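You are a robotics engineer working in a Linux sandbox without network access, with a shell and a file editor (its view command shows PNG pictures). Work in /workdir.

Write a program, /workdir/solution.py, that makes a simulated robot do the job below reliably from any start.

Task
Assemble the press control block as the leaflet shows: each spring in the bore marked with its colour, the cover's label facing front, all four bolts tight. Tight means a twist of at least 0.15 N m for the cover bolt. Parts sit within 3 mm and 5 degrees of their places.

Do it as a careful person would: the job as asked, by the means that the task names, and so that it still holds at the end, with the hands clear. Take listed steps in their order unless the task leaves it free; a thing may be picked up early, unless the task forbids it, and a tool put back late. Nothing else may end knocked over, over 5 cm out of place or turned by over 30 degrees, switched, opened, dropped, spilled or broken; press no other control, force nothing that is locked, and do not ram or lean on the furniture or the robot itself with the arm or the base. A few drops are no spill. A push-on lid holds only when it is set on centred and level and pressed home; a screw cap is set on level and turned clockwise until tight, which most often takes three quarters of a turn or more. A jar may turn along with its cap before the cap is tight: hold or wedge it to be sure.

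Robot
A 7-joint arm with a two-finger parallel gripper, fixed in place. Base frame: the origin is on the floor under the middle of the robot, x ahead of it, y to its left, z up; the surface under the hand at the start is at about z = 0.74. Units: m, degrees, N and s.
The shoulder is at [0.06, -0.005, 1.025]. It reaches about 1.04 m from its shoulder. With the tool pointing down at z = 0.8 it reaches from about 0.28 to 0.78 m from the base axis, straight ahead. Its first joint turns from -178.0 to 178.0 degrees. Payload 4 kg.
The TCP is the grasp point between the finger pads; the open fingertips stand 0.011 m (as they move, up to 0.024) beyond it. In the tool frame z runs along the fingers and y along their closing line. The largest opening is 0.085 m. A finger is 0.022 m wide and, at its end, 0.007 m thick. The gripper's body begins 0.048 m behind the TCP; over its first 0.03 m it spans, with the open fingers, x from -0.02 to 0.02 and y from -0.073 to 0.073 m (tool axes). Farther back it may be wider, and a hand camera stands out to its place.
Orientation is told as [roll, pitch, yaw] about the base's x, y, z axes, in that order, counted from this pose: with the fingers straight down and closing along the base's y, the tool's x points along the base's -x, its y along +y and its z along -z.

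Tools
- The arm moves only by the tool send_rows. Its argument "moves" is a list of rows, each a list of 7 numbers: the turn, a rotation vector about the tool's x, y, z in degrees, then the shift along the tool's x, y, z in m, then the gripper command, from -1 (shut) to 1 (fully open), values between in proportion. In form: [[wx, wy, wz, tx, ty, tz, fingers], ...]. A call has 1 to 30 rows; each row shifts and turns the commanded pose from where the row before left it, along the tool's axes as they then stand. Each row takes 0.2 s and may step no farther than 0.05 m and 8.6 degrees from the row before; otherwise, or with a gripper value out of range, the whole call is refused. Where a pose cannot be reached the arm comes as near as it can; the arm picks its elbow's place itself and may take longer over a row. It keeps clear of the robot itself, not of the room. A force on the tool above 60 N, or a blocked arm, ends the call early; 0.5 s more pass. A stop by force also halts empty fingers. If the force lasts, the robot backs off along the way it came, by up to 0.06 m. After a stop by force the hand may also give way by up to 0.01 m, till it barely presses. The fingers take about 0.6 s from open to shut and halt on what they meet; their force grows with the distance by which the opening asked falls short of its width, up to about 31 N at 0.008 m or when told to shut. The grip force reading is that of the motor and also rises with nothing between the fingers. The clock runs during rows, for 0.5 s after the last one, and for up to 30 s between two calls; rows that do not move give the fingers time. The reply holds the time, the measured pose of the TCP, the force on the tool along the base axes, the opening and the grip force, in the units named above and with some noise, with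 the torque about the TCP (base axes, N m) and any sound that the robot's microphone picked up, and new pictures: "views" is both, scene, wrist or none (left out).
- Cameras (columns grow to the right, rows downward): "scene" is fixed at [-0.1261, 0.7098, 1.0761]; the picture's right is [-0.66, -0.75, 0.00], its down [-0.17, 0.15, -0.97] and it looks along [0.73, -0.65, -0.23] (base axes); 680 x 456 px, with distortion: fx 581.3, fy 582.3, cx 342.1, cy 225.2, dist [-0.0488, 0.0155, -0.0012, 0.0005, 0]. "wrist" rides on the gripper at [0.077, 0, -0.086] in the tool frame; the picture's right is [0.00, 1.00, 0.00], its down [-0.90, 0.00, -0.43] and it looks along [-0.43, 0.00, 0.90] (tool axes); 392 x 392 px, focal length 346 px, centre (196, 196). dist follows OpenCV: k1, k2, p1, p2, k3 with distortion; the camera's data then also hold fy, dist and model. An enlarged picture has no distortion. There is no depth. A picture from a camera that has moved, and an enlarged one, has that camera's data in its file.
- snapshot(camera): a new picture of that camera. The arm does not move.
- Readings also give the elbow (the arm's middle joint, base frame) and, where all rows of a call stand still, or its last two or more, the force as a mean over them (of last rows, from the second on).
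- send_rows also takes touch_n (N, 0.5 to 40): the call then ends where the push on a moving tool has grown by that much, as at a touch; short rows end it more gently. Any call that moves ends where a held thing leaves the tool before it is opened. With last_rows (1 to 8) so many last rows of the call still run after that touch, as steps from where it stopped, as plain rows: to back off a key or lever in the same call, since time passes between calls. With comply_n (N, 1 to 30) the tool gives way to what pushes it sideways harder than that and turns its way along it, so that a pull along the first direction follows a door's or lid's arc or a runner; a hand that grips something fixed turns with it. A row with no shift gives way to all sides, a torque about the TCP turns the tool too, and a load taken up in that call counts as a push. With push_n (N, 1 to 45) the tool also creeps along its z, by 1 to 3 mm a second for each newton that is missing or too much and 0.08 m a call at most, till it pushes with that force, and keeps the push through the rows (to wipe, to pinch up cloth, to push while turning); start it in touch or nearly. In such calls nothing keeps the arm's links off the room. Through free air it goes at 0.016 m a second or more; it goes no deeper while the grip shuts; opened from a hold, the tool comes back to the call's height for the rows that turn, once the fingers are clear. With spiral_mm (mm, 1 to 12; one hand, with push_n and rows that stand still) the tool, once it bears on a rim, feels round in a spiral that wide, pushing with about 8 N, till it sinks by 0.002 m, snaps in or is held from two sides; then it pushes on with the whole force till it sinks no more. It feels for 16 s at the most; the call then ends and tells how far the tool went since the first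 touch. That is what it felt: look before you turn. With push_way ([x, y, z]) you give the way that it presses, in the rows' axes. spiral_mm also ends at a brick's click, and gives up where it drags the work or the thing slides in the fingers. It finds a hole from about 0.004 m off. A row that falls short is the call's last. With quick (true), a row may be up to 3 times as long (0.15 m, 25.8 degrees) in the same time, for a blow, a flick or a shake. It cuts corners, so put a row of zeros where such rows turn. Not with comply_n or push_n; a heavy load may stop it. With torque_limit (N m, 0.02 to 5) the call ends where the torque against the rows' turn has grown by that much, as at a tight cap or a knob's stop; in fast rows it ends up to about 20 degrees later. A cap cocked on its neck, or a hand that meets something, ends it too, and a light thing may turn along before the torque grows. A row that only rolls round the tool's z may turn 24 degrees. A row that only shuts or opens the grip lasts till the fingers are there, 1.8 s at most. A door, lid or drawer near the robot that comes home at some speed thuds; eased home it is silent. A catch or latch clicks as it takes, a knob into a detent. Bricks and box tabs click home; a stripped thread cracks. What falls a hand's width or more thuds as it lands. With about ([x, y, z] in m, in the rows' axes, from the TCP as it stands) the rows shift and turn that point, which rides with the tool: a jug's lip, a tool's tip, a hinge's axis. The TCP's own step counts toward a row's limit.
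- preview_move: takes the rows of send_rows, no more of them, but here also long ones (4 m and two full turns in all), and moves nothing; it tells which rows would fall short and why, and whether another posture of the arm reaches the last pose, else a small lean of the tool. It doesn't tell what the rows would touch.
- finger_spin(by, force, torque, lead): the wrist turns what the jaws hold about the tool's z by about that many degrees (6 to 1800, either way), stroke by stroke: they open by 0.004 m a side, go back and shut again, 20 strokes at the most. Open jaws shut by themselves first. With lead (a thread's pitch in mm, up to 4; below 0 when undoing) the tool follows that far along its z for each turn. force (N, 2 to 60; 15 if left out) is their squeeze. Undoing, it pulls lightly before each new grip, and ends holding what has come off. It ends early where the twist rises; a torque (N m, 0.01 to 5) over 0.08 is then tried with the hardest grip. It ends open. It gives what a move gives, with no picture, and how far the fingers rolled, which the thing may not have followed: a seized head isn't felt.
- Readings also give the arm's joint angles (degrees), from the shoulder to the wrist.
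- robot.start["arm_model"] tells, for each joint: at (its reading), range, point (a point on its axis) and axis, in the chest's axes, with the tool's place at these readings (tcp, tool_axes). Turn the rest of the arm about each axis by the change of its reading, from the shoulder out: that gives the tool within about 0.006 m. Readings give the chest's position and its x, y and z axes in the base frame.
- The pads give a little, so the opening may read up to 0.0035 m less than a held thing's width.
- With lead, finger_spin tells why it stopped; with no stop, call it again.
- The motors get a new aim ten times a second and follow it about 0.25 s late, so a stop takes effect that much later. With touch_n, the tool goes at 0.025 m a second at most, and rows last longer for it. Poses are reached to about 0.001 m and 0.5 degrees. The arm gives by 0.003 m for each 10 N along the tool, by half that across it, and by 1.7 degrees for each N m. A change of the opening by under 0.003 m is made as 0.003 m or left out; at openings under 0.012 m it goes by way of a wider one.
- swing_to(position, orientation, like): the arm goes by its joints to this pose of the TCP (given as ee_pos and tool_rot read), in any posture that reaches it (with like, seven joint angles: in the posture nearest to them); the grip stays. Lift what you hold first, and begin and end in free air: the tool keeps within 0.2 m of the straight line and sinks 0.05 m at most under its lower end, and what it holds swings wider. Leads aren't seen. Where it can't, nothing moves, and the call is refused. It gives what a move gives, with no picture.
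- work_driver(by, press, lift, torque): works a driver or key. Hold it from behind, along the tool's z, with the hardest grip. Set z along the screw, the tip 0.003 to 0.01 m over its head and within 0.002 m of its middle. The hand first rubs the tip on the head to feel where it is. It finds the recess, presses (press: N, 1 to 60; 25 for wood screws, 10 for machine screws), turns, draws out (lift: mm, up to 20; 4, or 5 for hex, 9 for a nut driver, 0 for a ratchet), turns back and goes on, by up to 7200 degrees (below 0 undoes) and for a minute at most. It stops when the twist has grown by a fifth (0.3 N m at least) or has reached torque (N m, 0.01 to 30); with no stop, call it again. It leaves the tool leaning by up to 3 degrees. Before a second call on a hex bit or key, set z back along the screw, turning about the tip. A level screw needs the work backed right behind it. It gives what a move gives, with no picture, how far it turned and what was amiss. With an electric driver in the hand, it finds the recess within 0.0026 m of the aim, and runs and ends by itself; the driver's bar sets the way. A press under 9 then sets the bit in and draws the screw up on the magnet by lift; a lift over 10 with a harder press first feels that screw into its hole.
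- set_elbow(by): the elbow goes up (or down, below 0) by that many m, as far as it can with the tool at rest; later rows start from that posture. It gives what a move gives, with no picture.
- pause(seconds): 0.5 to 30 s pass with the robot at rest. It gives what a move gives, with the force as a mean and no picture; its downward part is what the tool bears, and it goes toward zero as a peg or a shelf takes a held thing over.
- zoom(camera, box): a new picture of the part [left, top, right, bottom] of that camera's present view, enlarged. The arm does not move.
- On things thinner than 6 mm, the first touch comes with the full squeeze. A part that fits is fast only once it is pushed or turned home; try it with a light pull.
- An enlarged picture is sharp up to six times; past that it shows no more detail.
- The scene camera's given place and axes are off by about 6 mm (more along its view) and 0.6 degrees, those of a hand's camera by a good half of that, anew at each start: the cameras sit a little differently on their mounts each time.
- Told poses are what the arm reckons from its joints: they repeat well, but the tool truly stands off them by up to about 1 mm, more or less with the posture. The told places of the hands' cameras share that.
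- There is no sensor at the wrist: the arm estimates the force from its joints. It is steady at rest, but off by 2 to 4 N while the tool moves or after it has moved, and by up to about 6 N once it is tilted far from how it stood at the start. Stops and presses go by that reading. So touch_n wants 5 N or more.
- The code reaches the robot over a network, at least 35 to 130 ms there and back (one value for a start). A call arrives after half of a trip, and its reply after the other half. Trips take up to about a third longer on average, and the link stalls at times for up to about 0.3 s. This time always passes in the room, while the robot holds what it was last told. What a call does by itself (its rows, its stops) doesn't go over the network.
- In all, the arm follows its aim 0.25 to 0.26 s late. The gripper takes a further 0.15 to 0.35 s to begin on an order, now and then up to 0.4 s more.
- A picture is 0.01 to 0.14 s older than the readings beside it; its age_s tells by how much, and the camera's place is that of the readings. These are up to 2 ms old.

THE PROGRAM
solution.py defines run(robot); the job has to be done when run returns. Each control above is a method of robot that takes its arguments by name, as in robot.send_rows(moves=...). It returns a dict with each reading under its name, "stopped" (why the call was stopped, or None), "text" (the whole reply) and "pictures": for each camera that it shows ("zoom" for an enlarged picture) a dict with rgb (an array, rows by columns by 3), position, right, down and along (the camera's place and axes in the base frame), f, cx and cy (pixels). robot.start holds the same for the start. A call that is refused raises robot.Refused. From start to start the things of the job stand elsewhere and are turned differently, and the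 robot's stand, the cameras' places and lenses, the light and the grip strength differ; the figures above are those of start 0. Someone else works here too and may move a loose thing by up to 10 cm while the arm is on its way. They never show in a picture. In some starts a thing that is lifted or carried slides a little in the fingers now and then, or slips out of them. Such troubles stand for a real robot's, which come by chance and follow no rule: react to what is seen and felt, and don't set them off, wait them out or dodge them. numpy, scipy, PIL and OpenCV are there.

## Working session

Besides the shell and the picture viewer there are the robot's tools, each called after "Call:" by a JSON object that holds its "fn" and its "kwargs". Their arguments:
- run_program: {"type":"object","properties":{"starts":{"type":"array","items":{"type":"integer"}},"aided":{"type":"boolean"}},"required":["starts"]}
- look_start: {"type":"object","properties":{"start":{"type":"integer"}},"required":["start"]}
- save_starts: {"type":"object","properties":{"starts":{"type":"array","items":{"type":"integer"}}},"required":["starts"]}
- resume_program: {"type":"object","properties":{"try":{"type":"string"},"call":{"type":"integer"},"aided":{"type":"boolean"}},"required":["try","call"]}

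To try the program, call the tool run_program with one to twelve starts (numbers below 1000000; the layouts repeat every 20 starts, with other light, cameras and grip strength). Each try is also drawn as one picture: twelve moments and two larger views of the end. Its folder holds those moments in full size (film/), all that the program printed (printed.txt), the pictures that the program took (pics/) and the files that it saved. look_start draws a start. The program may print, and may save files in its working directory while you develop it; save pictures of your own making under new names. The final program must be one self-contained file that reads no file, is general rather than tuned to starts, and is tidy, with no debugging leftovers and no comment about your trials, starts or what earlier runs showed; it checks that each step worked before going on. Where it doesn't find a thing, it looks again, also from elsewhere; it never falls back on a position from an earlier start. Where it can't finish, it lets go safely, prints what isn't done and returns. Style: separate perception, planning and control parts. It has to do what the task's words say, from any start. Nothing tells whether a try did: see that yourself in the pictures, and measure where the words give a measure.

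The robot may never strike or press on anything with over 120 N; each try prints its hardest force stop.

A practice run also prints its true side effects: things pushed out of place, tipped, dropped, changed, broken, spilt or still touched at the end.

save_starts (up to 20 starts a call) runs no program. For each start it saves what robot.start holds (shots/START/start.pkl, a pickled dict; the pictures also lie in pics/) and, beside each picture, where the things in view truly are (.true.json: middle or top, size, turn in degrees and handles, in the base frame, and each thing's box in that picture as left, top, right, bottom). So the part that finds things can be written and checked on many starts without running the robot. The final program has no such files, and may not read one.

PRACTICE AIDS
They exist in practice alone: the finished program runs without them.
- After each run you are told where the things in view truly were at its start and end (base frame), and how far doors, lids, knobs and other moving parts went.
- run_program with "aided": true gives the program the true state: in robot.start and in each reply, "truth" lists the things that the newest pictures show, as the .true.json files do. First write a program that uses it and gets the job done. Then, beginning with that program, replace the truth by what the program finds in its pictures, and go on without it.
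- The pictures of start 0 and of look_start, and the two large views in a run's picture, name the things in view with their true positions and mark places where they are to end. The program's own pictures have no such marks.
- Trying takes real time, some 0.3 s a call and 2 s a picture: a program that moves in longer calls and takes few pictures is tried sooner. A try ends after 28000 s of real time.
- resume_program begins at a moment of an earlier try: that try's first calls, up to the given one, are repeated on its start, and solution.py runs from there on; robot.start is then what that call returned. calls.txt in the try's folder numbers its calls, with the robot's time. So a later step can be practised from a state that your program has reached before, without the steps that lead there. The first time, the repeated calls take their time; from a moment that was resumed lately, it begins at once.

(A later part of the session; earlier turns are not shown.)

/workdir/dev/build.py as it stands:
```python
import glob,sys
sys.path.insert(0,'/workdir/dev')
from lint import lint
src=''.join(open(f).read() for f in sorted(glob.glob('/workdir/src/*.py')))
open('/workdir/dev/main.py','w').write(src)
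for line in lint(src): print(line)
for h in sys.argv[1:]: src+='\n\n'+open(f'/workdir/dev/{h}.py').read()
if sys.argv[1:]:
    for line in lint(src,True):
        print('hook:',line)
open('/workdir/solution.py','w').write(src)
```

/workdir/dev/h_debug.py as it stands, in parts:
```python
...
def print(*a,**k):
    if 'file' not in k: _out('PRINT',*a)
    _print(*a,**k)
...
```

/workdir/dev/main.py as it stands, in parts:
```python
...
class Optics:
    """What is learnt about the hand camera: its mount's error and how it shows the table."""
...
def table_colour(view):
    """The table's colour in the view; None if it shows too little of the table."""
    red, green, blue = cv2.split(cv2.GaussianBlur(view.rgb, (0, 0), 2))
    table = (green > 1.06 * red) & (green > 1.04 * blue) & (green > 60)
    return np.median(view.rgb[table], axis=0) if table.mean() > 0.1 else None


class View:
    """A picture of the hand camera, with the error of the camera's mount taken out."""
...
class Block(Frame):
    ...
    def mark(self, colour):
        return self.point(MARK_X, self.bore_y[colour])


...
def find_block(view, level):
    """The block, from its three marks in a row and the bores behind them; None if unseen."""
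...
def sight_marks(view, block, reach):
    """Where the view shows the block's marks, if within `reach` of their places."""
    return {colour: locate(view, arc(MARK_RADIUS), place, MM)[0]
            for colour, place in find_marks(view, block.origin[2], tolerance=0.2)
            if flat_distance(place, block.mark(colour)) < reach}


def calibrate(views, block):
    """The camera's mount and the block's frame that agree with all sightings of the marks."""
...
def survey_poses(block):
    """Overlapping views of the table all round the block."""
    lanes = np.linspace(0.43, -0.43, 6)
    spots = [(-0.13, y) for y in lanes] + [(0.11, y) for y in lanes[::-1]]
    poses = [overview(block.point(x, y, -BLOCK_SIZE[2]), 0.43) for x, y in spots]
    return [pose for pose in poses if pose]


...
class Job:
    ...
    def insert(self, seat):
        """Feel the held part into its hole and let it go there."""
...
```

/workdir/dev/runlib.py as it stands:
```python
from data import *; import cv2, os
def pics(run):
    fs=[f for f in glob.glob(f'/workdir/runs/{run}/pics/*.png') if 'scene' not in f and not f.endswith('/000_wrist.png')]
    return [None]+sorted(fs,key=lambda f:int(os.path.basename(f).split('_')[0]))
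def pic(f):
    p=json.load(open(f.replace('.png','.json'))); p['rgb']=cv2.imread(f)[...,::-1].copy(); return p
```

```bash
cd /workdir; cp dev/final_a.py solution.py; sed -n 1,29p src/g_plan.py; sed -n 53,260p src/g_plan.py
```

```text
# ---- Clearance ----

ROOMY, CRAMPED = 6 * MM, 1.5 * MM
FINGER_GAP, RELEASE_GAP = 4 * MM, 3 * MM
LEAST_ENTRY = 5 * MM
TRAVEL_HEIGHT = 0.07    # of the lowest point of hand and load: over every loose part
LEANS = (0, 10, 18, 25, 31, 37, 43)


@lru_cache(maxsize=256)
def hand_spheres(opening):
    """Spheres that cover the hand, as rows of x, y, z and radius in the tool's frame."""
    spheres = [(x, side * y, z, 0) for low, high in finger_boxes(opening) for side in (1, -1)
               for x, y, z in product(*map(np.linspace, low, high, (5, 2, 6)))]
    for half, z in ((opening / 2 + 0.031, -0.048), (max(0.066, opening / 2 + 0.031), -0.065)):
        spheres += [(x, y, z, 0) for x in (-0.02, 0, 0.02) for y in np.linspace(-half, half, 11)]
    link = np.linspace((opening / 2 + 0.0255, -0.051), (0.06, -0.096), 8) + (0, fingertip(opening))
    spheres += [(x, side * y, z, 0.0075) for x in (-0.007, 0.007) for side in (1, -1) for y, z in link]
    spheres += [(0, 0, z, 0.05) for z in (-0.12, -0.16, -0.2, -0.25, -0.31)]
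    return np.array(spheres + [(0.083, 0, -0.098, 0.033), (0.05, 0, -0.125, 0.025)])


def cover_spheres(cover):
    width, length, height = COVER_SIZE
    return np.array([(*cover.point(x, y, z), 0) for y in np.linspace(-length / 2, length / 2, 13)
                     for x in (-width / 2, 0, width / 2) for z in (0, -height)])


@dataclass

def with_room(bench, poses, spheres):
    """Those of the poses that keep well clear of everything."""
    return [pose for pose in poses if pose and
            clearance([pose], spheres, bench.solids(), bench.block.table)[0] > 0.02]


def in_sight(pose, opening, point, radius):
    """Whether the camera sees a disc at that point past the fingers and what they hold."""
    rim = (point + arc(radius + 3 * MM, count=8).points - pose.place) @ pose.axes
    seen = (rim - CAMERA_PLACE) @ CAMERA_AXES
    rays = CAMERA_PLACE + np.linspace(0.2, 1, 60)[:, None, None] * (rim - CAMERA_PLACE)
    rays[..., 1] = np.abs(rays[..., 1])
    return np.all(np.abs(seen[:, :2]) < 0.49 * seen[:, 2:]) and not any(
        np.all((rays >= (low[0], 0, low[2])) & (rays <= high), axis=-1).any()
        for low, high in finger_boxes(opening))


# ---- Routes ----

def polar(pose):
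    """Bearing, radius and height about the shoulder, then the wrist's roll and the lean."""
    natural = natural_heading(pose.place)
    return np.array([natural - 180, flat_distance(pose.place, SHOULDER), pose.place[2],
                     pose.heading - natural, pose.lean])


def from_polar(angle, radius, z, roll, lean):
    return Pose(SHOULDER * (1, 1, 0) + turn_z(angle) @ (radius, 0, z), angle + 180 + roll, lean)


def eased(pose):
    """The pose, leaning less if the arm cannot take it as it is."""
    poses = (replace(pose, lean=pose.lean - np.copysign(by, pose.lean))
             for by in np.arange(0, abs(pose.lean), 4))
    return next(filter(reachable, poses), pose)


def sweep(start, goal):
    """Poses on the arc about the shoulder from one pose to the other."""
    count = int(max(np.linalg.norm(goal.place - start.place) / 0.042,
                    np.linalg.norm(goal.angles - start.angles) / 7)) + 1
    between = np.linspace(polar(start), polar(goal), count + 1)[1:-1]
    return [eased(from_polar(*values)) for values in between] + [goal]


def climb(pose, height, widest):
    """Poses that lead straight up from the pose, then in or out as far as the reach demands."""
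    poses = [pose.at_height(z) for z in np.arange(pose.place[2], height, 0.01)]
    poses = [pose for pose in poses if reachable(pose, slack=5 * MM)][-1:]
    angle, radius, z, roll, lean = polar(pose)
    for shift in sorted(np.arange(-50, 30) * 0.01, key=abs):
        top = from_polar(angle, min(radius, widest) + shift, max(z, height), roll, lean)
        if reachable(top):
            return poses + [top] if shift or widest < radius else [top]
    return poses + [pose.at_height(max(z, height))]


def plan_route(bench, start, goal, spheres):
    """Poses that lead up, over everything on the bench and down to the goal."""
    solids, table = bench.solids(), bench.block.table
    ends = clearance([start, goal], spheres, solids, table)
    enough = np.clip(ends.min() - MM, 7 * MM, 0.012)
    if np.linalg.norm(goal.place - start.place) < 0.12:
        direct = [start.toward(goal, share) for share in np.linspace(0, 1, 12)]
        if clearance(direct, spheres, solids, table).min() > enough and all(map(reachable, direct[1:])):
            return [goal]
    hanging = np.array([np.max(spheres[:, 3] - spheres[:, :3] @ pose.axes[2]) for pose in (start, goal)])
    best = (-np.inf, None)
    for lift, widest in ((0, 1), (0.035, 1), (0.07, 1), (0.07, 0.62), (0.07, 0.48), (0.14, 0.48),
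                         (0.22, 1), (0.22, 0.42)):
        up, down = (climb(pose, table + TRAVEL_HEIGHT + lift + hang, widest)
                    for pose, hang in zip((start, goal), hanging))
        across = up + sweep(up[-1], down[-1]) + down[-2::-1]
        stations = [a.toward(b, share) for a, b in zip(across, across[1:]) for share in (0, 0.5, 1)]
        room = clearance(stations, spheres, solids, table).min()
        room -= 0.004 * sum(not reachable(pose, slack=8 * MM) for pose in across)
        route = across[:1] + across + [goal]    # the doubled pose keeps the corner from being cut
        if room > 0.012:
            return route
        if room > best[0]:
            best = room, route
    return best[1]


# ---- Grasps and placings ----

def headings_at(place, step=10):
    return natural_heading(place) + np.arange(-130, 131, step)


def roll_of(pose):
    return abs(pose.heading - natural_heading(pose.place))


def top_grip(width, depth, lean, ahead=0.0):
    """The grip whose pads cover `depth` of an upright thing, `ahead` of its middle."""
    along = Pose(UP, 0, lean).axes[:, 2]
    pads = fingertip(width) - depth / 2 * np.cos(np.radians(lean))
    return Grip(lean, pads * along + (ahead, 0, depth / 2))


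def workable(pose, rise):
    """Whether the arm takes the pose and can go straight up from it."""
    return roll_of(pose) < HEADING_LIMIT and all(
        reachable(pose.moved(UP * z), most_roll=WRIST_ROLL_LIMIT) for z in (0, rise))


def barred(bench, pose):
    """Whether the hand has been stopped before on its way down to much the same pose."""
    return any(flat_distance(pose.place, other.place) < 0.015 and abs(pose.lean - other.lean) < 12
               and abs(wrap(pose.heading - other.heading)) < 18 for other in bench.blocked)


def cramp_cost(room):
    return (2 * np.maximum(ROOMY - room, 0) + 0.1 * np.maximum(0.02 - room, 0)) / MM


def plan_placing(bench, seat, grip):
    """The heading for putting the part in, how far over its seat it is let go, and the cost."""
    block, kind = bench.block, seat.kind
    top, width = seat.top(block), 2 * kind.radius
    spheres = hand_spheres(width + 2 * RELEASE_GAP)
    solids = [solid for solid in bench.solids() if solid.distance(top) < 0.13]
    highest = block.origin[2] + kind.mouth + kind.length - LEAST_ENTRY - top[2]
    drops = np.linspace(MM, min(highest, 0.024), 8)
    best = None
    for heading in headings_at(top):
        hover = grip.pose(seat.hover(block), heading)
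        if not (reachable(hover) and reachable(grip.pose(top, heading))):
            continue
        if kind is not BOLT and not any(in_sight(hover, width, block.mark(colour), MARK_RADIUS)
                                        for colour in COLOURS):
            continue
        room = clearance([grip.pose(top + UP * drop, heading) for drop in drops],
                         spheres, solids, block.table)
        askew = abs(wrap(2 * (heading - block.yaw - 90))) / 2
        costs = ((0.3 * drops + 1.5 * np.maximum(2.5 * MM - room, 0)) / MM
                 + 0.03 * askew + 0.01 * roll_of(hover))
        for drop, cost in zip(drops[room > MM], costs[room > MM]):
            if best is None or cost < best[2]:
                best = heading, drop, cost
    return best


def grasps_of(bench, part):
    """For each grip that has room at the part: its cost, its best heading and the grip."""
    kind, width = part.kind, 2 * part.kind.radius
    others = replace(bench, parts=[other for other in bench.parts if other is not part])
    solids = [solid for solid in others.solids() if solid.distance(part.top) < 0.2]
    spheres = hand_spheres(width + 2 * FINGER_GAP)
    for aheads in ((0,), (4 * MM, -4 * MM, 7 * MM, -7 * MM)):
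        roomy = False
        for lean, ahead in product(LEANS, aheads):
            grip = top_grip(width, kind.grip_depth, lean, ahead)
            poses = [grip.pose(part.top, heading) for heading in headings_at(part.top)]
            poses = [pose for pose in poses if workable(pose, 0.07)]
            if not poses:
                continue
            room = clearance(poses, spheres, solids, bench.block.table)
            costs = (cramp_cost(room) + [0.015 * roll_of(pose) for pose in poses]
                     + [30 * barred(bench, pose) for pose in poses] + 0.12 * lean + 0.5 * abs(ahead) / MM)
            best = np.argmin(costs)
            roomy |= room[best] > ROOMY and lean >= 18
            if room[best] > CRAMPED:
                yield costs[best], poses[best].heading, grip
        if roomy:
            return


def plan_transfer(bench, seat, parts):
    """The one of these parts that is best taken for the seat, its grasp's heading and the grip."""
    grasps = sorted(((*grasp, part) for part in parts for grasp in grasps_of(bench, part)),
                    key=lambda grasp: grasp[0])
    bench = replace(bench, parts=[other for other in bench.parts if other not in parts])
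    placings, least, best = {}, np.inf, None
    for cost, heading, grip, part in grasps:
        if cost + 1 > least:
            break
        key = (grip.lean, *grip.offset)
        if key not in placings:
            placings[key] = plan_placing(bench, seat, grip)
        if placings[key] and cost + placings[key][2] < least:
            least, best = cost + placings[key][2], (part, heading, grip)
    return best


def look_pose(bench, part, heading, grip):
    """The pose straight over the grasp, with the fingers clear of anything that may stand there."""
    rise = max(0.022, bench.block.table + 0.065 - part.top[2]) + part.kind.grip_depth
    return grip.pose(part.top + UP * rise, heading)


def assembly_seats(block):
    """The seats of what goes under the cover, in the leaflet's order."""
    bores = [((0.0, block.bore_y[colour]), colour) for colour in COLOURS]
    return ([Seat(kind, hole, f"{kind.name} in the {colour} bore")
             for kind in (CAGE, POPPET) for hole, colour in bores]
            + [Seat(SPRINGS[colour], hole, f"{colour} spring") for hole, colour in bores]
            + [Seat(ORIFICE, ORIFICE_HOLE, "orifice")]
            + [Seat(DOWEL, hole, f"dowel {number}") for number, hole in enumerate(DOWEL_HOLES, 1)])


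def bolt_seats():
    """The bolts' seats, crosswise."""
    return [Seat(BOLT, hole, f"bolt {number}") for number, hole in enumerate(BOLT_HOLES, 1)]
```

```bash
cd /workdir; cat src/d_survey.py
```

```text
# ---- The survey of the bench ----

@dataclass
class Bench:
    """What stands on the table, and what has been put into the block."""
    block: Block
    leaflet: Leaflet = None
    cover: Frame = None
    racks: list = field(default_factory=list)
    key: list = field(default_factory=list)
    parts: list = field(default_factory=list)
    free: list = field(default_factory=list)
    filled: list = field(default_factory=list)
    covered: bool = False
    blocked: list = field(default_factory=list)

    @property
    def cover_seat(self):
        return Frame(self.block.point(0, 0, COVER_SIZE[2]), self.block.yaw)

    def missing(self):
        """The kinds of which there are too few, on the table and in the block together."""
        kinds = [part.kind for part in self.all_parts()]
        return [kind for kind, count in PARTS_LIST.items() if kinds.count(kind) < count]

    def bodies(self):
        """The block and the cover."""
        cover = self.cover_seat if self.covered else self.cover
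        return [self.block.solid] + ([cover_solid(cover)] if cover else [])

    def all_parts(self):
        return self.parts + [Part(seat.kind, seat.top(self.block)) for seat in self.filled]

    def small_things(self):
        return self.key + [part.solid for part in self.all_parts()]

    def solids(self):
        return self.bodies() + self.racks + self.small_things() + [self.leaflet] * bool(self.leaflet)

    def footprints(self):
        """What covers the table widely: the block, the cover, the leaflet and all behind it."""
        return self.bodies() + ([self.leaflet.footprint] if self.leaflet else [])

    def levels(self, kind, place):
        """The heights on which a part may rest at that place."""
        table = self.block.table
        tops = [solid.frame.origin[2] for solid in self.bodies() + self.racks if solid.beside(place) < 0.01]
        in_rack = kind.raised and any(rack.beside(place) < -8 * MM for rack in self.racks)
        by_its_head = [top + kind.grip_depth - kind.length for top in tops if kind is BOLT]
        return [table, *tops, *[table + kind.raised] * bool(in_rack),
                *(level for level in by_its_head if level > table)]

    def lookalikes(self, kind, level):
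        """The known things that could be taken for a part of this kind that rests at that level."""
        if kind.look == "grey":
            return self.solids()
        beside = [body for body in self.bodies() if body.frame.origin[2] > level + MM]
        marks = [Prism(Frame(self.block.mark(colour), 0), radius=MARK_RADIUS)
                 for colour in COLOURS if colour == kind.look]
        parts = [part.solid for part in self.all_parts() if kind.look in (part.kind.look, "dark")]
        return beside + marks + parts + self.key + [self.leaflet] * bool(self.leaflet)


def disc(radius):
    """A round filter kernel with a radius in cells."""
    ticks = np.arange(-np.ceil(radius), np.ceil(radius) + 1)
    return np.clip(radius + 0.5 - np.hypot(*np.meshgrid(ticks, ticks)), 0, 1).astype(np.float32)


class Chart:
    """Lays views over one another on level planes. A thing is sharp only at its own height."""

    HALF, CELL = np.array([0.4, 0.64]), 1.5 * MM

    def __init__(self, views, block):
        self.views = views
        self.table = block.table
        self.corner = Frame(block.point(*-self.HALF, -BLOCK_SIZE[2]), block.yaw)
        self.size = tuple(int(cells) for cells in 2 * self.HALF / self.CELL)
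        self.clear = [view.clear for view in views]
        self.bare = self.mean("table", 0, unseen=0.5)
        self.clear = [view.clear * self.over_table(view) for view in views]

    def over_table(self, view):
        """One where the view looks at the table's top or at what stands on it."""
        bare = cv2.erode((self.bare > 0.9).astype(np.uint8), np.ones((7, 7), np.uint8))
        rim = max(cv2.findContours(bare, cv2.RETR_EXTERNAL, cv2.CHAIN_APPROX_SIMPLE)[0],
                  key=cv2.contourArea)
        beyond = np.ones_like(view.clear)
        view.blot(beyond, np.array([self.place(cell, 0) for cell in cv2.convexHull(rim)[:, 0]]))
        return 1 - beyond

    def place(self, cell, height):
        return self.corner.point(cell[0] * self.CELL, cell[1] * self.CELL, height)

    def lay(self, view, image, height):
        lens = np.array([[view.focal, 0, view.centre[0] - 0.5],
                         [0, view.focal, view.centre[1] - 0.5], [0, 0, 1]])
        plane = np.c_[turn_z(self.corner.yaw)[:, :2] * self.CELL,
                      self.place((0, 0), height) - view.place]
        return cv2.warpPerspective(image, lens @ view.axes.T @ plane, self.size,
                                   flags=cv2.INTER_LINEAR | cv2.WARP_INVERSE_MAP)

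    def sums(self, look, height, hiding=()):
        """The summed look at that height, and how many views see each cell past `hiding`."""
        total, count = 0, 0
        for view, clear in zip(self.views, self.clear):
            clear = clear.copy()
            for solid in hiding:
                view.blot(clear, solid.corners(self.table, 2 * MM))
            total += self.lay(view, view.shade(look) * clear, height)
            count += self.lay(view, clear, height)
        return total, count

    def mean(self, look, height, unseen=0.0):
        total, count = self.sums(look, height)
        return np.where(count > 0.5, total / np.maximum(count, 0.5), unseen).astype(np.float32)

    def erase(self, image, solid, margin):
        """Clear the solid's footprint from the chart."""
        cells = self.corner.local(solid.corners(self.table, margin))[:, :2] / self.CELL
        cv2.fillConvexPoly(image, cv2.convexHull(cells.round().astype(np.int32)), 0)

    def boxes(self, mask, height, narrowest):
        """The upright boxes around the mask's patches, each with its longer side along y."""
        kernel = (disc(narrowest / 2 / self.CELL) > 0.5).astype(np.uint8)
        mask = cv2.morphologyEx(mask.astype(np.uint8), cv2.MORPH_OPEN, kernel)
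        for rim in cv2.findContours(mask, cv2.RETR_EXTERNAL, cv2.CHAIN_APPROX_SIMPLE)[0]:
            middle, (across, along), angle = cv2.minAreaRect(rim)
            if across > along:
                across, along, angle = along, across, angle + 90
            yield Prism(Frame(self.place(middle, height), self.corner.yaw + angle),
                        ((across + 1) * self.CELL / 2, (along + 1) * self.CELL / 2))

    def spots(self, look, height, radius, hiding):
        """How much each cell looks like the middle of a round top of that radius."""
        total, count = self.sums(look, height, hiding)
        inner, outer = disc(radius / self.CELL), disc((radius + 5 * MM) / self.CELL)
        gap = disc((radius + 1.5 * MM) / self.CELL)
        ring = outer - np.pad(gap, (len(outer) - len(gap)) // 2)
        within, around = (cv2.filter2D(total, -1, kernel) / np.maximum(
            cv2.filter2D(count, -1, kernel), 0.9 * kernel.sum()) for kernel in (inner, ring))
        return (within - around) * (cv2.filter2D(count, -1, ring) > 0.8 * ring.sum())


def find_leaflet(chart):
    """The leaflet, from the straight foot of the large patch, other than blue, that hides the table."""
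    cell = 4 * chart.CELL
    hidden = np.maximum(1 - chart.bare - chart.mean("blue", 0), 0)
    hidden = cv2.resize(hidden, None, fx=0.25, fy=0.25, interpolation=cv2.INTER_AREA)
    width, best = round(LEAFLET_WIDTH / cell), (0.55, None)
    pattern = np.zeros((width + 9 - width % 2, 27), np.float32)
    pattern[:, 11:13] = -1 / (2 * width)
    pattern[:, 13:] = -0.3 / (14 * 8)
    pattern[4:-4, 13:] = 1 / (14 * width)
    for angle in np.arange(-45, 45, 0.5):
        turn = cv2.getRotationMatrix2D((hidden.shape[1] / 2, hidden.shape[0] / 2), angle, 1)
        turned = cv2.warpAffine(hidden, turn, hidden.shape[::-1], borderValue=0.5)
        _, score, _, foot = cv2.minMaxLoc(cv2.filter2D(turned, -1, pattern))
        if score > best[0]:
            foot = cv2.invertAffineTransform(turn) @ (foot[0] - 0.5, foot[1], 1)
            best = score, Leaflet(Frame(chart.place(4 * foot + 1.5, 0), chart.corner.yaw + angle))
    return best[1]


def cover_outline():
    x, y = COVER_SIZE[:2] / 2
    corners = [(-x, -y, 0), (x, -y, 0), (x, y, 0), (-x, y, 0)]
    return joined([arc(COVER_HOLE_RADIUS, (*hole, 0), count=20) for hole in BOLT_HOLES]
                  + [line(corners[i - 1], corners[i], (30, 12)[i % 2]) for i in range(4)])


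def label_evidence(views, cover):
    """Above zero if the label is on the frame's front, below zero if it is on its back."""
    evidence = 0.0
    for view, side in product(views, (1, -1)):
        middle, flanks = (np.array([cover.point(-side * COVER_SIZE[0] / 2, y * MM, z * MM)
                                    for y in places for z in (-13, -16, -19)])
                          for places in (range(-30, 31, 4), (-72, -64, -56, 56, 64, 72)))
        facing = unit(view.place - middle.mean(axis=0)) @ turn_z(cover.yaw) @ (-side, 0, 0)
        red = view.relative[..., 0].copy()
        if (facing > 0.15 and view.sample(view.clear, np.vstack([middle, flanks])).mean() > 0.95
                and view.sample(view.shade("blue"), flanks).mean() > 0.4):
            paler = np.log(view.sample(red, middle).mean() / np.median(view.sample(red, flanks)))
            evidence += side * facing * np.clip(2.5 * (paler - 0.6), -1, 1)
    return evidence


def blue_rim(view, near):
    """Pixels on the rim of the blue patch at those places, where the view shows what is beside it."""
    blue = cv2.morphologyEx((view.shade("blue") > 0.3).astype(np.uint8), cv2.MORPH_OPEN, np.ones((5, 5)))
    rims = [rim[::4, 0] for rim in cv2.findContours(blue, cv2.RETR_EXTERNAL, cv2.CHAIN_APPROX_NONE)[0]
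            if any(cv2.pointPolygonTest(rim, pixel, False) > 0 for pixel in view.project(near).tolist())]
    pixels = np.vstack([np.empty((0, 2)), *rims])
    clear = cv2.erode(view.clear, np.ones((5, 5)), borderValue=0)
    return pixels[clear[tuple(pixels.astype(int).T[::-1])] > 0]


def beyond_hull(pixels, corners):
    """How far the pixels lie outside of the corners' convex hull; below zero inside."""
    hull = corners[cv2.convexHull(corners.astype(np.float32), returnPoints=False)[:, 0]]
    normals = unit(np.roll(hull, -1, axis=0) - hull)[:, ::-1] * (1, -1)
    return np.max(pixels @ normals.T - np.sum(hull * normals, axis=1), axis=1)


def fit_cover_body(chart, rough):
    """The frame, level or not, in which the cover has the blue patch's silhouette in all views."""
    spine = np.array([rough.point(0, y) for y in np.linspace(-0.06, 0.06, 5)])
    rims = [(view, rim) for view in chart.views if len(rim := blue_rim(view, spine))]
    box = np.array(list(product((-0.5, 0.5), repeat=3))) * COVER_SIZE
    spread = np.array([0.01, 0.01, 0.01, 5, 5, 10])

    def body(scaled):
        return Slant(scaled[:3] * spread[:3], *scaled[3:] * spread[3:])

    def misfit(scaled):
        corners = body(scaled).origin + box @ body(scaled).axes.T
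        gaps = [beyond_hull(rim, view.project(corners)) + 0.5 for view, rim in rims]
        sunk = np.maximum(chart.table - corners[:, 2], 0)
        return np.concatenate(gaps + [5 * sunk / MM, scaled[4:]])

    guesses = [(*rough.origin[:2], chart.table + height, rough.yaw, pitch, roll) for height, pitch, roll in
               ((0.016, 0, 0), (0.045, 15, 0), (0.045, -15, 0), (0.03, 0, 30), (0.03, 0, -30),
                (0.028, 0, 90), (0.09, 0, 0))]
    fit = min((least_squares(misfit, guess / spread, loss="cauchy", f_scale=1.5, max_nfev=40)
               for guess in guesses), key=lambda fit: fit.cost)
    trace("body", cost=fit.cost, at=body(fit.x).origin * 1000, angles=fit.x[3:] * spread[3:])
    return replace(body(fit.x), origin=body(fit.x).point(0, 0, COVER_SIZE[2] / 2))


def blue_slabs(chart, bench, height):
    """The long blue patches at that height, with what a label leaves out of them filled in."""
    blue = chart.mean("blue", height)
    if bench.leaflet:
        chart.erase(blue, bench.leaflet.footprint, 0.0)
    blue = cv2.morphologyEx(cv2.blur(blue, (3, 3)), cv2.MORPH_CLOSE, np.ones((15, 15), np.uint8))
    return [box for box in chart.boxes(blue > 0.5, height, narrowest=0.018) if box.half[1] > 0.06]


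def find_cover(chart, bench):
    """The cover's frame. If it lies flat on the table, its label is most likely on the front."""
    boxes = blue_slabs(chart, bench, COVER_SIZE[2]) or blue_slabs(chart, bench, COVER_SIZE[0])
    if not boxes:
        return None
    cover = fit_cover_body(chart, max(boxes, key=lambda box: box.half[0]).frame)
    flat = Frame(np.r_[cover.origin[:2], chart.table + COVER_SIZE[2]], cover.yaw)
    if cover.origin[2] > flat.origin[2] + 8 * MM or abs(cover.pitch) > 3.5 or abs(cover.roll) > 13:
        return cover
    return replace(flat, yaw=wrap(flat.yaw + 180 * (label_evidence(chart.views, flat) < 0)))


def find_racks(chart, bench):
    height = RACK_SIZES[:, 2].mean()
    white = chart.mean("white", height)
    for solid in bench.footprints():
        chart.erase(white, solid, 8 * MM)
    white = cv2.morphologyEx(white, cv2.MORPH_CLOSE, np.ones((13, 13), np.uint8))
    racks = []
    for box in chart.boxes(white > 0.6, height, narrowest=0.027):
        if box.half[0] < 0.035 and box.half[1] > 0.1:
            size = min(RACK_SIZES, key=lambda size: abs(size[1] - 2 * box.half[1]))
            if abs(size[1] - 2 * box.half[1]) > 7 * MM:
                size = np.r_[2 * np.array(box.half), RACK_SIZES[:, 2].max()]
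            racks.append(standing_box(box.frame, size, chart.table))
    return racks


def find_key(chart, bench):
    """The key's red handle and its stand."""
    red = chart.mean("red", HANDLE_HEIGHT)
    for solid in bench.footprints():
        chart.erase(red, solid, 4 * MM)
    return [solid for handle in chart.boxes(red > 0.7, HANDLE_HEIGHT + HANDLE_RADIUS, narrowest=0.008)
            if handle.half[1] > 0.022 for solid in
            (replace(handle, radius=MM), standing_box(handle.frame, STAND_SIZE, chart.table))]


def find_parts(chart, bench):
    """The round parts that stand on the table or in a rack, the likeliest first."""
    tall = [solid for solid in (bench.block.solid, bench.leaflet) if solid]
    scores = {}
    for kind, height, weight in [(CAGE, 54, 1.15), (POPPET, 54, 1.0), (DOWEL, 30, 1.0),
                                 (ORIFICE, 24, 1.4), (BOLT, 58, 1.35),
                                 *((spring, 35, 1.3) for spring in SPRINGS.values())]:
        hiding = tall + bench.racks * (kind.look == "grey")
        scores[kind] = weight * chart.spots(kind.look, height * MM, kind.radius, hiding)
        for solid in bench.footprints() + bench.key + bench.racks * (not kind.raised):
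            chart.erase(scores[kind], solid, 0.6 * kind.radius)
    parts = []
    while True:
        kind = max(scores, key=lambda kind: scores[kind].max())
        _, best, _, cell = cv2.minMaxLoc(scores[kind])
        if best < 0.45:
            return parts
        place = chart.place(cell, kind.length)
        racked = any(rack.beside(place) < -10 * MM for rack in bench.racks)
        part = Part(kind, place + UP * kind.raised * racked)
        real = racked or kind is not BOLT
        for other in scores if real else [kind]:
            chart.erase(scores[other], part.solid, other.radius)
        if real:
            parts.append(part)


def find_free_spots(chart):
    """Places on the table with bare table all round, each with that patch's radius."""
    room = cv2.distanceTransform((chart.bare > 0.6).astype(np.uint8), cv2.DIST_L2, 5) * chart.CELL
    return [(chart.place((x, y), 0), room[y, x]) for x in range(0, chart.size[0], 16)
            for y in range(0, chart.size[1], 16) if room[y, x] > 0.035]


def survey_bench(chart, known):
    """The bench with everything that the chart shows around the block."""
    bench = replace(known, leaflet=find_leaflet(chart) or known.leaflet, cover=None)
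    if not bench.covered:
        bench.cover = find_cover(chart, bench)
    racks = find_racks(chart, bench)
    bench.racks = racks if len(racks) >= len(known.racks) else known.racks
    bench.key = find_key(chart, bench) or known.key
    bench.parts = find_parts(chart, bench)
    bench.free = find_free_spots(chart)
    return bench
```

```bash
cd /workdir; cat > solution.py <<'E'
def run(robot):
    print(robot.start["text"])
E
cat src/e_close.py; grep -n "def fingertip" -A8 src/*.py
```

```text
# ---- Close looks ----

SURE_FIT = 0.5


def ring_outline(rings):
    return joined(arc(radius, (0, 0, z), count=36) for radius, z in rings)


def shows_look(view, kind, top):
    """Whether an end of a part at that place has the kind's look."""
    return view.sample(view.shade(kind.look), top + arc(0.75 * kind.radius).points).mean() > 0.3


def locate_part(view, part, reach):
    """The part's top, if the part stands within `reach` of where it was last seen."""
    kind = part.kind
    top, share = locate(view, ring_outline(kind.rings), part.top, reach)
    painted = kind.look not in COLOURS or shows_look(view, kind, top)
    trace("locate", kind.name, share=share, moved=(top - part.top) / MM, painted=painted)
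    return top if share > SURE_FIT and painted else None


def proudness(view, kind, top):
    """How far over that place a part in its hole has its top; None if none is seen there."""
    if kind in SPRINGS.values():
        coil, above = (view.sample(view.shade(kind.look), top + arc(4.6 * MM).points + UP * z).mean()
                       for z in (-2 * MM, 0.025))
        trace("seated", kind.name, coil=coil, above=above)
        return 0.0 if coil > 0.35 and above < 0.2 else None
    outline, ray = ring_outline(kind.rings), view.place - top
    step, beside = 1.5 * view.pixel_size(top), unit(np.cross(UP, ray))
    shifts = np.array([beside * aside + UP * z for aside in np.arange(-1.5 * MM, 1.6 * MM, step)
                       for z in np.arange(-5 * MM, 0.016, 1.5 * step)])
    rough = shifts[np.argmax(shift_scores(view, outline.placed(top), shifts))]
    shift, share = fit_outline([view], lambda shift: outline.placed(top + shift),
                               rough, (0.3 * MM, 0.3 * MM, 2 * MM))
    height = shift[2] - ray[2] * (shift[:2] @ ray[:2]) / (ray[:2] @ ray[:2])    # on the hole's axis
    trace("seated", kind.name, share=share, height=height / MM, slope=ray[2] / np.hypot(*ray[:2]))
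    return height if share > SURE_FIT else None


def locate_cover(view, cover, reach):
    """The cover's frame, if it lies level within `reach` of the given one."""
    outline = cover_outline()
    outline = outline.only(view.sample(
        view.clear, outline.placed(cover.origin, turn_z(cover.yaw)).points) > 0.9)
    if len(outline.points) < 40:
        return None
    shifts = level_shifts(reach, 1.5 * view.pixel_size(cover.origin))
    yaws = cover.yaw + np.arange(-2.5, 2.6, 0.5)
    scores = [shift_scores(view, outline.placed(cover.origin, turn_z(yaw)), shifts) for yaw in yaws]
    yaw, shift = np.unravel_index(np.argmax(scores), np.shape(scores))
    values, share = fit_outline([view], lambda v: outline.placed(v[:3], turn_z(v[3])),
                                (*cover.origin + shifts[shift], yaws[yaw]), (MM, MM, 2 * MM, 1))
    trace("cover", share=share, moved=(values[:3] - cover.origin) / MM, yaw=values[3] - cover.yaw)
    return Frame(values[:3], values[3]) if share > SURE_FIT else None


def shows_pockets(view, cover):
    """Whether the level cover shows the pockets of its underside."""
    rims = joined(arc(POCKET_RADIUS, (0, y, 0)) for y in (-BORE_PITCH, 0, BORE_PITCH))
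    return share_on_edges(view, rims.placed(cover.origin, cover.axes)) > 0.4


def block_under_cover(view, block):
    """The block, from the cover that lies on it; None if unseen."""
    level = block.origin[2] + COVER_SIZE[2]
    mask = (cv2.blur(view.shade("blue") * view.clear, (3, 3)) > 0.6).astype(np.uint8)
    for rim in cv2.findContours(mask, cv2.RETR_EXTERNAL, cv2.CHAIN_APPROX_SIMPLE)[0]:
        points = view.on_level(rim[:, 0], level)[:, :2].astype(np.float32)
        middle, (across, along), angle = cv2.minAreaRect(points)
        if across > along:
            across, along, angle = along, across, angle + 90
        if np.all(np.abs(np.array([across, along]) - COVER_SIZE[:2]) < 0.02):
            yaw = block.yaw + wrap(2 * (angle - block.yaw)) / 2
            cover = locate_cover(view, Frame(np.r_[middle, level], yaw), 0.012)
            if cover and abs(cover.origin[2] - level) < 0.012:
                return replace(block, origin=np.r_[cover.origin[:2], block.origin[2]], yaw=cover.yaw)
    return None


def locate_hole(view, near, radius):
    """The mouth of a hole of that radius near that place, if it is seen."""
    mouth, share = locate(view, arc(radius), near, 3 * MM)
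    trace("hole", share=share, moved=(mouth - near) / MM)
    return mouth if share > SURE_FIT else None


def play_of_seat(view, seat, block):
    """How far off its bore's axis the poppet stands that is to take a spring; zero for other seats."""
    mouth = block.point(*seat.hole, seat.kind.mouth)
    if seat.kind in SPRINGS.values():
        seen, share = locate(view, ring_outline(POPPET.rings), mouth, 1.5 * MM)
        trace("mouth", share=share, moved=(seen - mouth) / MM)
        if share > SURE_FIT:
            return seen - mouth
    return np.zeros(3)


def measure_grip(view, pose, grip, outline):
    """How the thing with that outline now sits in the hand; None if it isn't seen there.

    It can only slide in the plane of the pads and tilt about their closing line.
    """
    top, axes = grip.top(pose), turn_z(pose.heading)
    outline = outline.only(view.sample(view.clear, outline.placed(top, axes).points) > 0.9)

    def placed(values):
        return outline.placed(top + axes @ values[:3], axes @ turn_y(pose.lean - grip.lean + values[3]))

    shifts = np.array(list(product(np.arange(-3, 3.1, 0.5), (-0.4, 0, 0.4), np.arange(-10, 2, 0.5)))) * MM
    tilts = np.arange(-8, 8.1, 0.5)
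    scores = [shift_scores(view, placed((0, 0, 0, tilt)), shifts @ axes.T) for tilt in tilts]
    tilt, shift = np.unravel_index(np.argmax(scores), np.shape(scores))
    values, share = fit_outline([view], placed, (*shifts[shift], tilts[tilt]), (0.5 * MM, MM, MM, 1))
    trace("grip", share=share, shift=values[:3] / MM, tilt=values[3])
    if share < SURE_FIT:
        return None
    lean = grip.lean - values[3]
    return Grip(lean, turn_y(lean - pose.lean) @ ((top - pose.place) @ axes + values[:3]))


src/a_model.py:304:def fingertip(opening):
src/a_model.py-305-    """How far the fingertips stand beyond the TCP."""
src/a_model.py-306-    return float(np.interp(opening, [0, 0.02, 0.04, 0.06, 0.085],
src/a_model.py-307-                           [0.024, 0.0235, 0.0215, 0.018, 0.011]))
src/a_model.py-308-
src/a_model.py-309-
src/a_model.py-310-def finger_boxes(opening):
src/a_model.py-311-    """Boxes around the finger on the tool's +y side, as their lowest and highest corners."""
src/a_model.py-312-    pad, tip = opening / 2, fingertip(opening)
```

Call:
{"fn": "resume_program", "kwargs": {"try": "050_start140", "call": 503, "aided": true}}

```text
start 140: the program ran to its end; ended at 708 s after 0 calls; force stops 0; side effects: none; picture: runs/052_start140/film.png
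truly, at the start (base frame, m): valve cage middle [0.666, 0.271, 0.767], turned -66.0 degrees; hollow poppet middle [0.434, 0.325, 0.767], turned -10.0 degrees; green poppet spring middle [0.605, 0.335, 0.766], turned -90.0 degrees; valve cage middle [0.682, 0.334, 0.767], turned 115.0 degrees; hollow poppet middle [0.68, 0.412, 0.767], turned -100.0 degrees; red poppet spring middle [0.605, 0.427, 0.766], turned -90.0 degrees; valve cage middle [0.359, 0.377, 0.767], turned 57.0 degrees; hollow poppet middle [0.453, 0.199, 0.767], turned -92.0 degrees; blue poppet spring middle [0.605, 0.381, 0.766], turned -90.0 degrees; dowel pin middle [0.717, 0.024, 0.755], turned -172.0 degrees; dowel pin middle [0.711, -0.098, 0.755], turned -154.0 degrees; brass orifice middle [0.513, 0.109, 0.752], turned 154.0 degrees; blue control cover middle [0.492, -0.079, 0.756], turned 47.0 degrees; cover bolt middle [0.625, -0.16, 0.771], turned -90.0 degrees; cover bolt middle [0.625, -0.202, 0.771], turned -90.0 degrees; cover bolt middle [0.625, -0.244, 0.771], turned -90.0 degrees
truly, at the end (base frame, m): valve cage middle [0.58, 0.15, 0.779], turned -98.0 degrees; hollow poppet middle [0.58, 0.151, 0.787], turned 97.0 degrees; green poppet spring middle [0.58, 0.206, 0.803], turned -35.0 degrees; valve cage middle [0.58, 0.094, 0.779], turned 177.0 degrees; hollow poppet middle [0.581, 0.094, 0.787], turned -42.0 degrees; red poppet spring middle [0.579, 0.15, 0.803], turned -50.0 degrees; valve cage middle [0.58, 0.206, 0.779], turned 99.0 degrees; hollow poppet middle [0.58, 0.206, 0.787], turned -19.0 degrees; blue poppet spring middle [0.58, 0.094, 0.803], turned -42.0 degrees; dowel pin middle [0.717, 0.024, 0.755], turned -172.0 degrees; dowel pin middle [0.711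, -0.098, 0.755], turned -154.0 degrees; brass orifice middle [0.513, 0.109, 0.752], turned 154.0 degrees; blue control cover middle [0.492, -0.079, 0.756], turned 47.0 degrees; steel press block middle [0.58, 0.15, 0.768], turned -90.0 degrees; red hex key middle [0.535, -0.26, 0.785], turned -90.0 degrees; press control leaflet middle [0.862, 0.281, 0.873], turned -89.0 degrees
time: 708.3
ee_pos: [0.5102, 0.112, 0.7845]
tool_rot: [-0.1, 9.9, -176.5]
ft_force: [-0.8, 0.8, 2.4]
wrist_torque: [-0.07, 0.04, 0.16]
grip_width: 0.0208
gripper_force: 0.1
joint angles: [19.5, 37.0, 6.3, 112.9, -5.6, 20.7, -6.3]
elbow: [0.301, 0.08, 1.36]
joints allow a turn about the tool's z of: [230.0, -250.0]
chest position: [0.0, -0.0002, 1.0246]
chest axes: [[1.0, 0.0, 0.0], [0.0, 1.0, 0.0], [0.0, 0.0, 1.0]]
```

```bash
cd /workdir; cp dev/final_a.py solution.py; cat src/c_block.py; cat src/b_view.py | sed -n 1,110p
```

```text
# ---- The block and the camera's mount ----

@dataclass
class Block(Frame):
    """The block's frame, with the place along it of each colour's bore."""
    bore_y: dict

    @property
    def table(self):
        return float(self.origin[2] - BLOCK_SIZE[2])

    @property
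    def solid(self):
        return Prism(self, tuple(BLOCK_SIZE[:2] / 2))

    def mark(self, colour):
        return self.point(MARK_X, self.bore_y[colour])


def find_marks(view, level, tolerance):
    """The round colour marks that could lie at this height, as (colour, place)."""
    marks = []
    for colour in COLOURS:
        mask = (view.shade(colour) * view.clear > 0.35).astype(np.uint8)
        for rim in cv2.findContours(mask, cv2.RETR_EXTERNAL, cv2.CHAIN_APPROX_NONE)[0]:
            rim = rim[:, 0]
            if len(rim) < 8 or rim.min() < 1 or rim.max() > len(mask) - 2:
                continue
            points = view.on_level(rim, level)
            moments = cv2.moments((points[:, :2] - points[0, :2]).astype(np.float32) / MM)
            if moments["m00"] <= 0:
                continue
            place = points[0] + np.array([moments["m10"], moments["m01"], 0]) / moments["m00"] * MM
            pixel = view.pixel_size(place)
            radii = np.linalg.norm(points - place, axis=1) + pixel / 2
            if (abs(radii.mean() - MARK_RADIUS) < tolerance * MARK_RADIUS + pixel / 2
                    and radii.std() < 0.06 * MARK_RADIUS + 0.3 * pixel):
                marks.append((colour, place))
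    return marks


def find_block(view, level):
    """The block, from its three marks in a row and the bores behind them; None if unseen."""
    marks = find_marks(view, level, tolerance=0.4)
    for first, middle, last in permutations(marks, 3):
        span = first[1] - last[1]
        if (len({first[0], middle[0], last[0]}) < 3
                or abs(np.linalg.norm(span) / (2 * BORE_PITCH) - 1) > 0.12
                or np.linalg.norm(last[1] + span / 2 - middle[1]) > 3 * MM):
            continue
        yaw = wrap(bearing(span) - 90)
        block = Block(middle[1] - turn_z(yaw) @ (MARK_X, 0, 0), yaw,
                      {first[0]: BORE_PITCH, middle[0]: 0.0, last[0]: -BORE_PITCH})
        behind, before = (np.array([block.point(MARK_X + x, y) for y in np.linspace(-0.09, 0.09, 30)
                                    for x in side * np.array([0.012, 0.02, 0.05, 0.065])])
                          for side in (1, -1))
        table = view.shade("table")
        if view.sample(table, behind).mean() < 0.25 < view.sample(table, before).mean():
            return block
    return None


def sight_marks(view, block, reach):
    """Where the view shows the block's marks, if within `reach` of their places."""
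    return {colour: locate(view, arc(MARK_RADIUS), place, MM)[0]
            for colour, place in find_marks(view, block.origin[2], tolerance=0.2)
            if flat_distance(place, block.mark(colour)) < reach}


def calibrate(views, block):
    """The camera's mount and the block's frame that agree with all sightings of the marks."""
    sightings = [(view, colour, view.project(place)) for view in views
                 for colour, place in sight_marks(view, block, reach=0.03).items()]
    if len({id(view) for view, _, _ in sightings}) < 0.7 * len(views):
        return None
    spread = np.array([5 * MM] * 3 + [0.008] * 3 + [0.03] * 3 + [5.0])

    def solution(scaled):
        values = scaled * spread
        return values[:6], replace(block, origin=block.origin + values[6:9],
                                   yaw=block.yaw + values[9])

    def misfit(scaled):
        mount, placed = solution(scaled)
        for view in views:
            view.set_mount(mount)
        gaps = [(view.project(placed.mark(colour)) - pixel) * view.pixel_size(placed.mark(colour))
                for view, colour, pixel in sightings]
        return np.r_[np.ravel(gaps) / (0.3 * MM), scaled]

    fit = least_squares(misfit, np.zeros(10), loss="soft_l1", f_scale=2.0)
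    if np.median(np.abs(fit.fun[:-10])) > 2.5:
        return None
    return solution(fit.x)


# ======================================================================================
# Perception
# ======================================================================================

# Hues are told against the table's, as the logarithms of red and of blue over green.
GREY = np.array([0.24, 0.09])
PAINTS = {"green": (-0.72, -0.42), "red": (1.46, 0.0), "blue": (-0.26, 0.82), "brass": (0.6, -0.7)}


@dataclass
class Optics:
    """What is learnt about the hand camera: its mount's error and how it shows the table."""
    mount: np.ndarray = field(default_factory=lambda: np.zeros(6))
    table_rgb: np.ndarray = field(default_factory=lambda: np.array([130.0, 160.0, 134.0]))


def table_colour(view):
    """The table's colour in the view; None if it shows too little of the table."""
    red, green, blue = cv2.split(cv2.GaussianBlur(view.rgb, (0, 0), 2))
    table = (green > 1.06 * red) & (green > 1.04 * blue) & (green > 60)
    return np.median(view.rgb[table], axis=0) if table.mean() > 0.1 else None


class View:
    """A picture of the hand camera, with the error of the camera's mount taken out."""

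    def __init__(self, picture, opening, optics):
        self.table_rgb = optics.table_rgb
        self.shades = {}
        self.rgb = picture["rgb"].astype(np.float32)
        self.focal = float(picture["f"])
        self.centre = np.array([picture["cx"], picture["cy"]], float)
        self.opening = opening
        told = np.array([picture["right"], picture["down"], picture["along"]], float).T
        self.told_axes = Rotation.from_matrix(told).as_matrix()
        self.told_place = np.array(picture["position"], float)
        self.tool_axes = self.told_axes @ CAMERA_AXES.T
        self.tool_place = self.told_place - self.tool_axes @ CAMERA_PLACE
        self.set_mount(optics.mount)

    def set_mount(self, mount):
        self.place = self.told_place + self.told_axes @ mount[:3]
        self.axes = self.told_axes @ Rotation.from_rotvec(mount[3:]).as_matrix()

    def project(self, points):
        seen = (points - self.place) @ self.axes
        return self.centre - 0.5 + self.focal * seen[..., :2] / np.maximum(seen[..., 2:], 1e-3)

    def on_level(self, pixels, z):
        """Where the pixels' rays meet the level plane at height z."""
        slope = (np.asarray(pixels, float) + 0.5 - self.centre) / self.focal
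        rays = slope @ self.axes[:, :2].T + self.axes[:, 2]
        return self.place + rays * ((z - self.place[2]) / np.minimum(rays[..., 2:], -1e-3))

    def pixel_size(self, point):
        return float((point - self.place) @ self.axes[:, 2]) / self.focal

    def pick(self, image, pixels):
        """The image's values at the pixels; zero outside of it."""
        flat = pixels.reshape(-1, 2).astype(np.float32)
        count = len(flat)
        grid = np.resize(flat, (count // 1024 + 1, 1024, 2))
        values = cv2.remap(image, grid, None, cv2.INTER_LINEAR, borderValue=0)
        return values.reshape(-1, *image.shape[2:])[:count].reshape(
            *pixels.shape[:-1], *image.shape[2:])

    def sample(self, image, points):
        return self.pick(image, self.project(points))

    def blot(self, mask, corners):
        """Clear from the mask what a convex body with these corners covers."""
        if np.min((corners - self.place) @ self.axes[:, 2]) > 0.01:
            cv2.fillConvexPoly(mask, cv2.convexHull(self.project(corners).round().astype(np.int32)), 0)

    @cached_property
    def clear(self):
        """One where the fingers don't hide the room."""
        mask = np.ones(self.rgb.shape[:2], np.float32)
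        for corners in finger_corners(self.opening):
            self.blot(mask, self.tool_place + corners @ self.tool_axes.T)
        return mask

    @cached_property
    def gradients(self):
        smooth = cv2.GaussianBlur(np.sqrt(self.rgb + 8), (0, 0), 1.1)
        return [cv2.Sobel(smooth, cv2.CV_32F, *order, scale=1 / 8) for order in ((1, 0), (0, 1))]

    def edge_strength(self, pixels, normals):
        """How sharply the picture changes across the normals at the pixels."""
        along_x, along_y = (self.pick(image, pixels) for image in self.gradients)
        across = along_x * normals[..., :1] + along_y * normals[..., 1:]
        beside = along_x * normals[..., 1:] - along_y * normals[..., :1]
        return np.maximum(np.linalg.norm(across, axis=-1) - np.linalg.norm(beside, axis=-1), 0)

    @cached_property
    def relative(self):
        """Red, green and blue as shares of the table's."""
        return ((cv2.GaussianBlur(self.rgb, (0, 0), 0.6) + 6) / (self.table_rgb + 6)).astype(np.float32)

    @cached_property
    def hue(self):
        return np.log(self.relative[..., ::2] / self.relative[..., 1:2])

    def paint(self, colour):
        way = np.subtract(PAINTS[colour], (0, 0) if colour == "green" else GREY)
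        seen = self.hue - (PAINTS[colour] - way)
        share = seen @ way / (way @ way)
        aside = np.abs(seen @ (way[1], -way[0])) / (way @ way)
        return 2.5 * (share - np.maximum(aside - 0.15, 0) - 0.25)
```

```bash
cd /workdir; ls runs/050_start140/pics | grep png | sort -n | head -60 | tr '\n' ' '; cat dev/data.py | head -30; cat runs/050_start140/pics/549_zoom.json
```

```text
000_scene.png 000_wrist.png 005_wrist.png 007_wrist.png 010_wrist.png 012_wrist.png 014_wrist.png 017_wrist.png 019_wrist.png 021_wrist.png 024_wrist.png 026_wrist.png 028_wrist.png 031_wrist.png 033_wrist.png 037_wrist.png 039_wrist.png 042_wrist.png 044_wrist.png 047_wrist.png 049_wrist.png 051_wrist.png 054_wrist.png 058_zoom.png 073_wrist.png 078_wrist.png 080_wrist.png 082_wrist.png 085_wrist.png 087_wrist.png 089_wrist.png 092_wrist.png 094_wrist.png 096_wrist.png 099_wrist.png 101_wrist.png 103_wrist.png 107_zoom.png 109_zoom.png 114_zoom.png 133_zoom.png 135_zoom.png 138_zoom.png 157_zoom.png 159_zoom.png 161_zoom.png 164_zoom.png 178_zoom.png 185_zoom.png 188_zoom.png 201_zoom.png 206_zoom.png 213_zoom.png 216_zoom.png 228_zoom.png 238_zoom.png 241_zoom.png 258_wrist.png 262_wrist.png 264_wrist.png import sys,glob,pickle,json,re; sys.path.insert(0,'/workdir/dev')
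import numpy as np
def surveys():
    out={}
    for f in sorted(glob.glob('/workdir/runs/*/survey.pkl')):
        o=pickle.load(open(f,'rb')); s=int(re.search(r'start(\d+)',f).group(1))
        if o['survey']: out[s]=o
    return dict(sorted(out.items()))
def truth(s,o=None):
    T=[]
    for f in glob.glob(f'/workdir/shots/{s%20}/pics/*.true.json'): T+=json.load(open(f))['things']
    if o: T+=o.get('truth',[])
    U=[]
    for t in T:
        if not any(u['name']==t['name'] and np.linalg.norm(np.subtract(u['centre'],t['centre']))<.004 for u in U): U.append(t)
    return U
def load(o):
    import main as m
    op=m.Optics(); v=m.View(*o['search'][-1],op); op.table_rgb=m.table_colour(v)
    b=m.find_block(m.View(*o['search'][-1],op),.796)
    cs=[m.View(p,w,op) for p,w in o['cal']]
    op.mount,b=m.calibrate(cs,b)
    return op,b,[m.View(p,w,op) for p,w in o['survey']],cs
{"position": [0.5699, 0.1168, 0.9261], "right": [0.0683, -0.9976, -0.0025], "down": [-0.961, -0.0665, 0.2685], "along": [-0.2681, -0.016, -0.9632], "f": 1046.7, "cx": 200.2, "cy": 149.0, "age_s": 0.042}
```

```bash
cd /workdir; python3 dev/build.py >/dev/null; cp dev/final_a.py solution.py; cat > dev/cal140.py <<'E'
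import sys; sys.path.insert(0,'/workdir/dev')
from runlib import *
import main as m
np.set_printoptions(precision=4,suppress=True,linewidth=150)
run=sys.argv[1]
P=pics(run)
op=m.Optics()
V=lambda f: m.View(pic(f),0.085,op)
k=1
while True:
    v=V(P[k]); c=m.table_colour(v)
    if c is not None:
        op.table_rgb=v.table_rgb=c
        b=m.find_block(v,.796)
        if b: break
    k+=1
print('found at',k,b.origin,b.yaw)
n=len(m.survey_poses(b))
cal=[f for f in P[k+n+1:k+n+12]]
out=[]
for f in cal:
    if 'zoom' in f: break
    out.append(f)
print([os.path.basename(f) for f in out])
cs=[V(f) for f in out]
mount,bb=m.calibrate(cs,b)
print(mount,bb.origin,bb.yaw)
for v in cs:
    print(v.told_place, {c:np.round((p-bb.mark(c))*1000,1) for c,p in m.sight_marks(v,bb,.03).items()})
cv2.imwrite('dev/t.png',np.vstack([np.hstack([cv2.imread(f) for f in (out+out)[i:i+4]]) for i in (0,4)]))
E
python3 dev/cal140.py 050_start140; grep -n "def calibration_poses" -A14 src/*.py
```

```text
found at 1 [0.5848 0.1483 0.796 ] -0.1596457349436946
['037_wrist.png', '039_wrist.png', '042_wrist.png', '044_wrist.png', '047_wrist.png', '049_wrist.png', '051_wrist.png', '054_wrist.png']
[ 0.0011  0.0013 -0.0161 -0.0104 -0.0027  0.0003] [0.5799 0.15   0.7956] -0.04785091730758621
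[0.5667 0.1532 1.0614] {'green': array([ 0.4, -0.2,  0. ]), 'red': array([ 0.4, -0.1,  0. ]), 'blue': array([ 0.3, -0.1,  0. ])}
[0.5975 0.1238 1.0867] {'green': array([0.6, 0.1, 0. ]), 'red': array([0.5, 0.1, 0. ]), 'blue': array([0. , 0.1, 0. ])}
[0.5397 0.1824 1.0095] {'green': array([0.6, 0. , 0. ]), 'red': array([ 0.5, -0. ,  0. ]), 'blue': array([ 0.3, -0. ,  0. ])}
[0.5782 0.0602 0.9911] {'green': array([ 0.9, -0. ,  0. ]), 'red': array([ 0.6, -0.3,  0. ]), 'blue': array([ 0.4, -0.2,  0. ])}
[0.6465 0.1772 1.0093] {'green': array([0.7, 0.2, 0. ]), 'red': array([0.6, 0. , 0. ]), 'blue': array([0.4, 0.1, 0. ])}
[0.5758 0.1948 1.0887] {'green': array([0.6, 0. , 0. ]), 'red': array([0.6, 0.2, 0. ]), 'blue': array([ 0.4, -0.1,  0. ])}
[0.5245 0.2364 0.9928] {'green': array([1. , 0.3, 0. ]), 'red': array([0.5, 0.2, 0. ]), 'blue': array([0.3, 0.1, 0. ])}
[0.5609 0.115  1.0107] {'green': array([0.7, 0.1, 0. ]), 'red': array([ 0.6, -0. ,  0. ]), 'blue': array([ 0.4, -0.2,  0. ])}
src/f_reach.py:83:def calibration_poses(block):
src/f_reach.py-84-    """Views of the block's marks from all sides."""
src/f_reach.py-85-    target = block.point(MARK_X, 0)
src/f_reach.py-86-    poses = [viewpoint(target, distance, natural_heading(target) + twist, lean)
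src/f_reach.py-87-             for twist, lean, distance in ((0, 22, 0.27), (-45, 15, 0.3), (-90, 35, 0.22),
src/f_reach.py-88-                                           (-90, 0, 0.22), (0, 0, 0.24), (45, 15, 0.3),
src/f_reach.py-89-                                           (90, 0, 0.22), (90, 35, 0.22))]
src/f_reach.py-90-    return [pose for pose in poses if reachable(pose)]
src/f_reach.py-91-
src/f_reach.py-92-
src/f_reach.py-93-def survey_poses(block):
src/f_reach.py-94-    """Overlapping views of the table all round the block."""
src/f_reach.py-95-    lanes = np.linspace(0.43, -0.43, 6)
src/f_reach.py-96-    spots = [(-0.13, y) for y in lanes] + [(0.11, y) for y in lanes[::-1]]
src/f_reach.py-97-    poses = [overview(block.point(x, y, -BLOCK_SIZE[2]), 0.43) for x, y in spots]
```

Call:
{"fn": "save_starts", "kwargs": {"starts": [140]}}

```text
shots/140: start.pkl, pics/000_scene.true.json, pics/000_wrist.true.json
```

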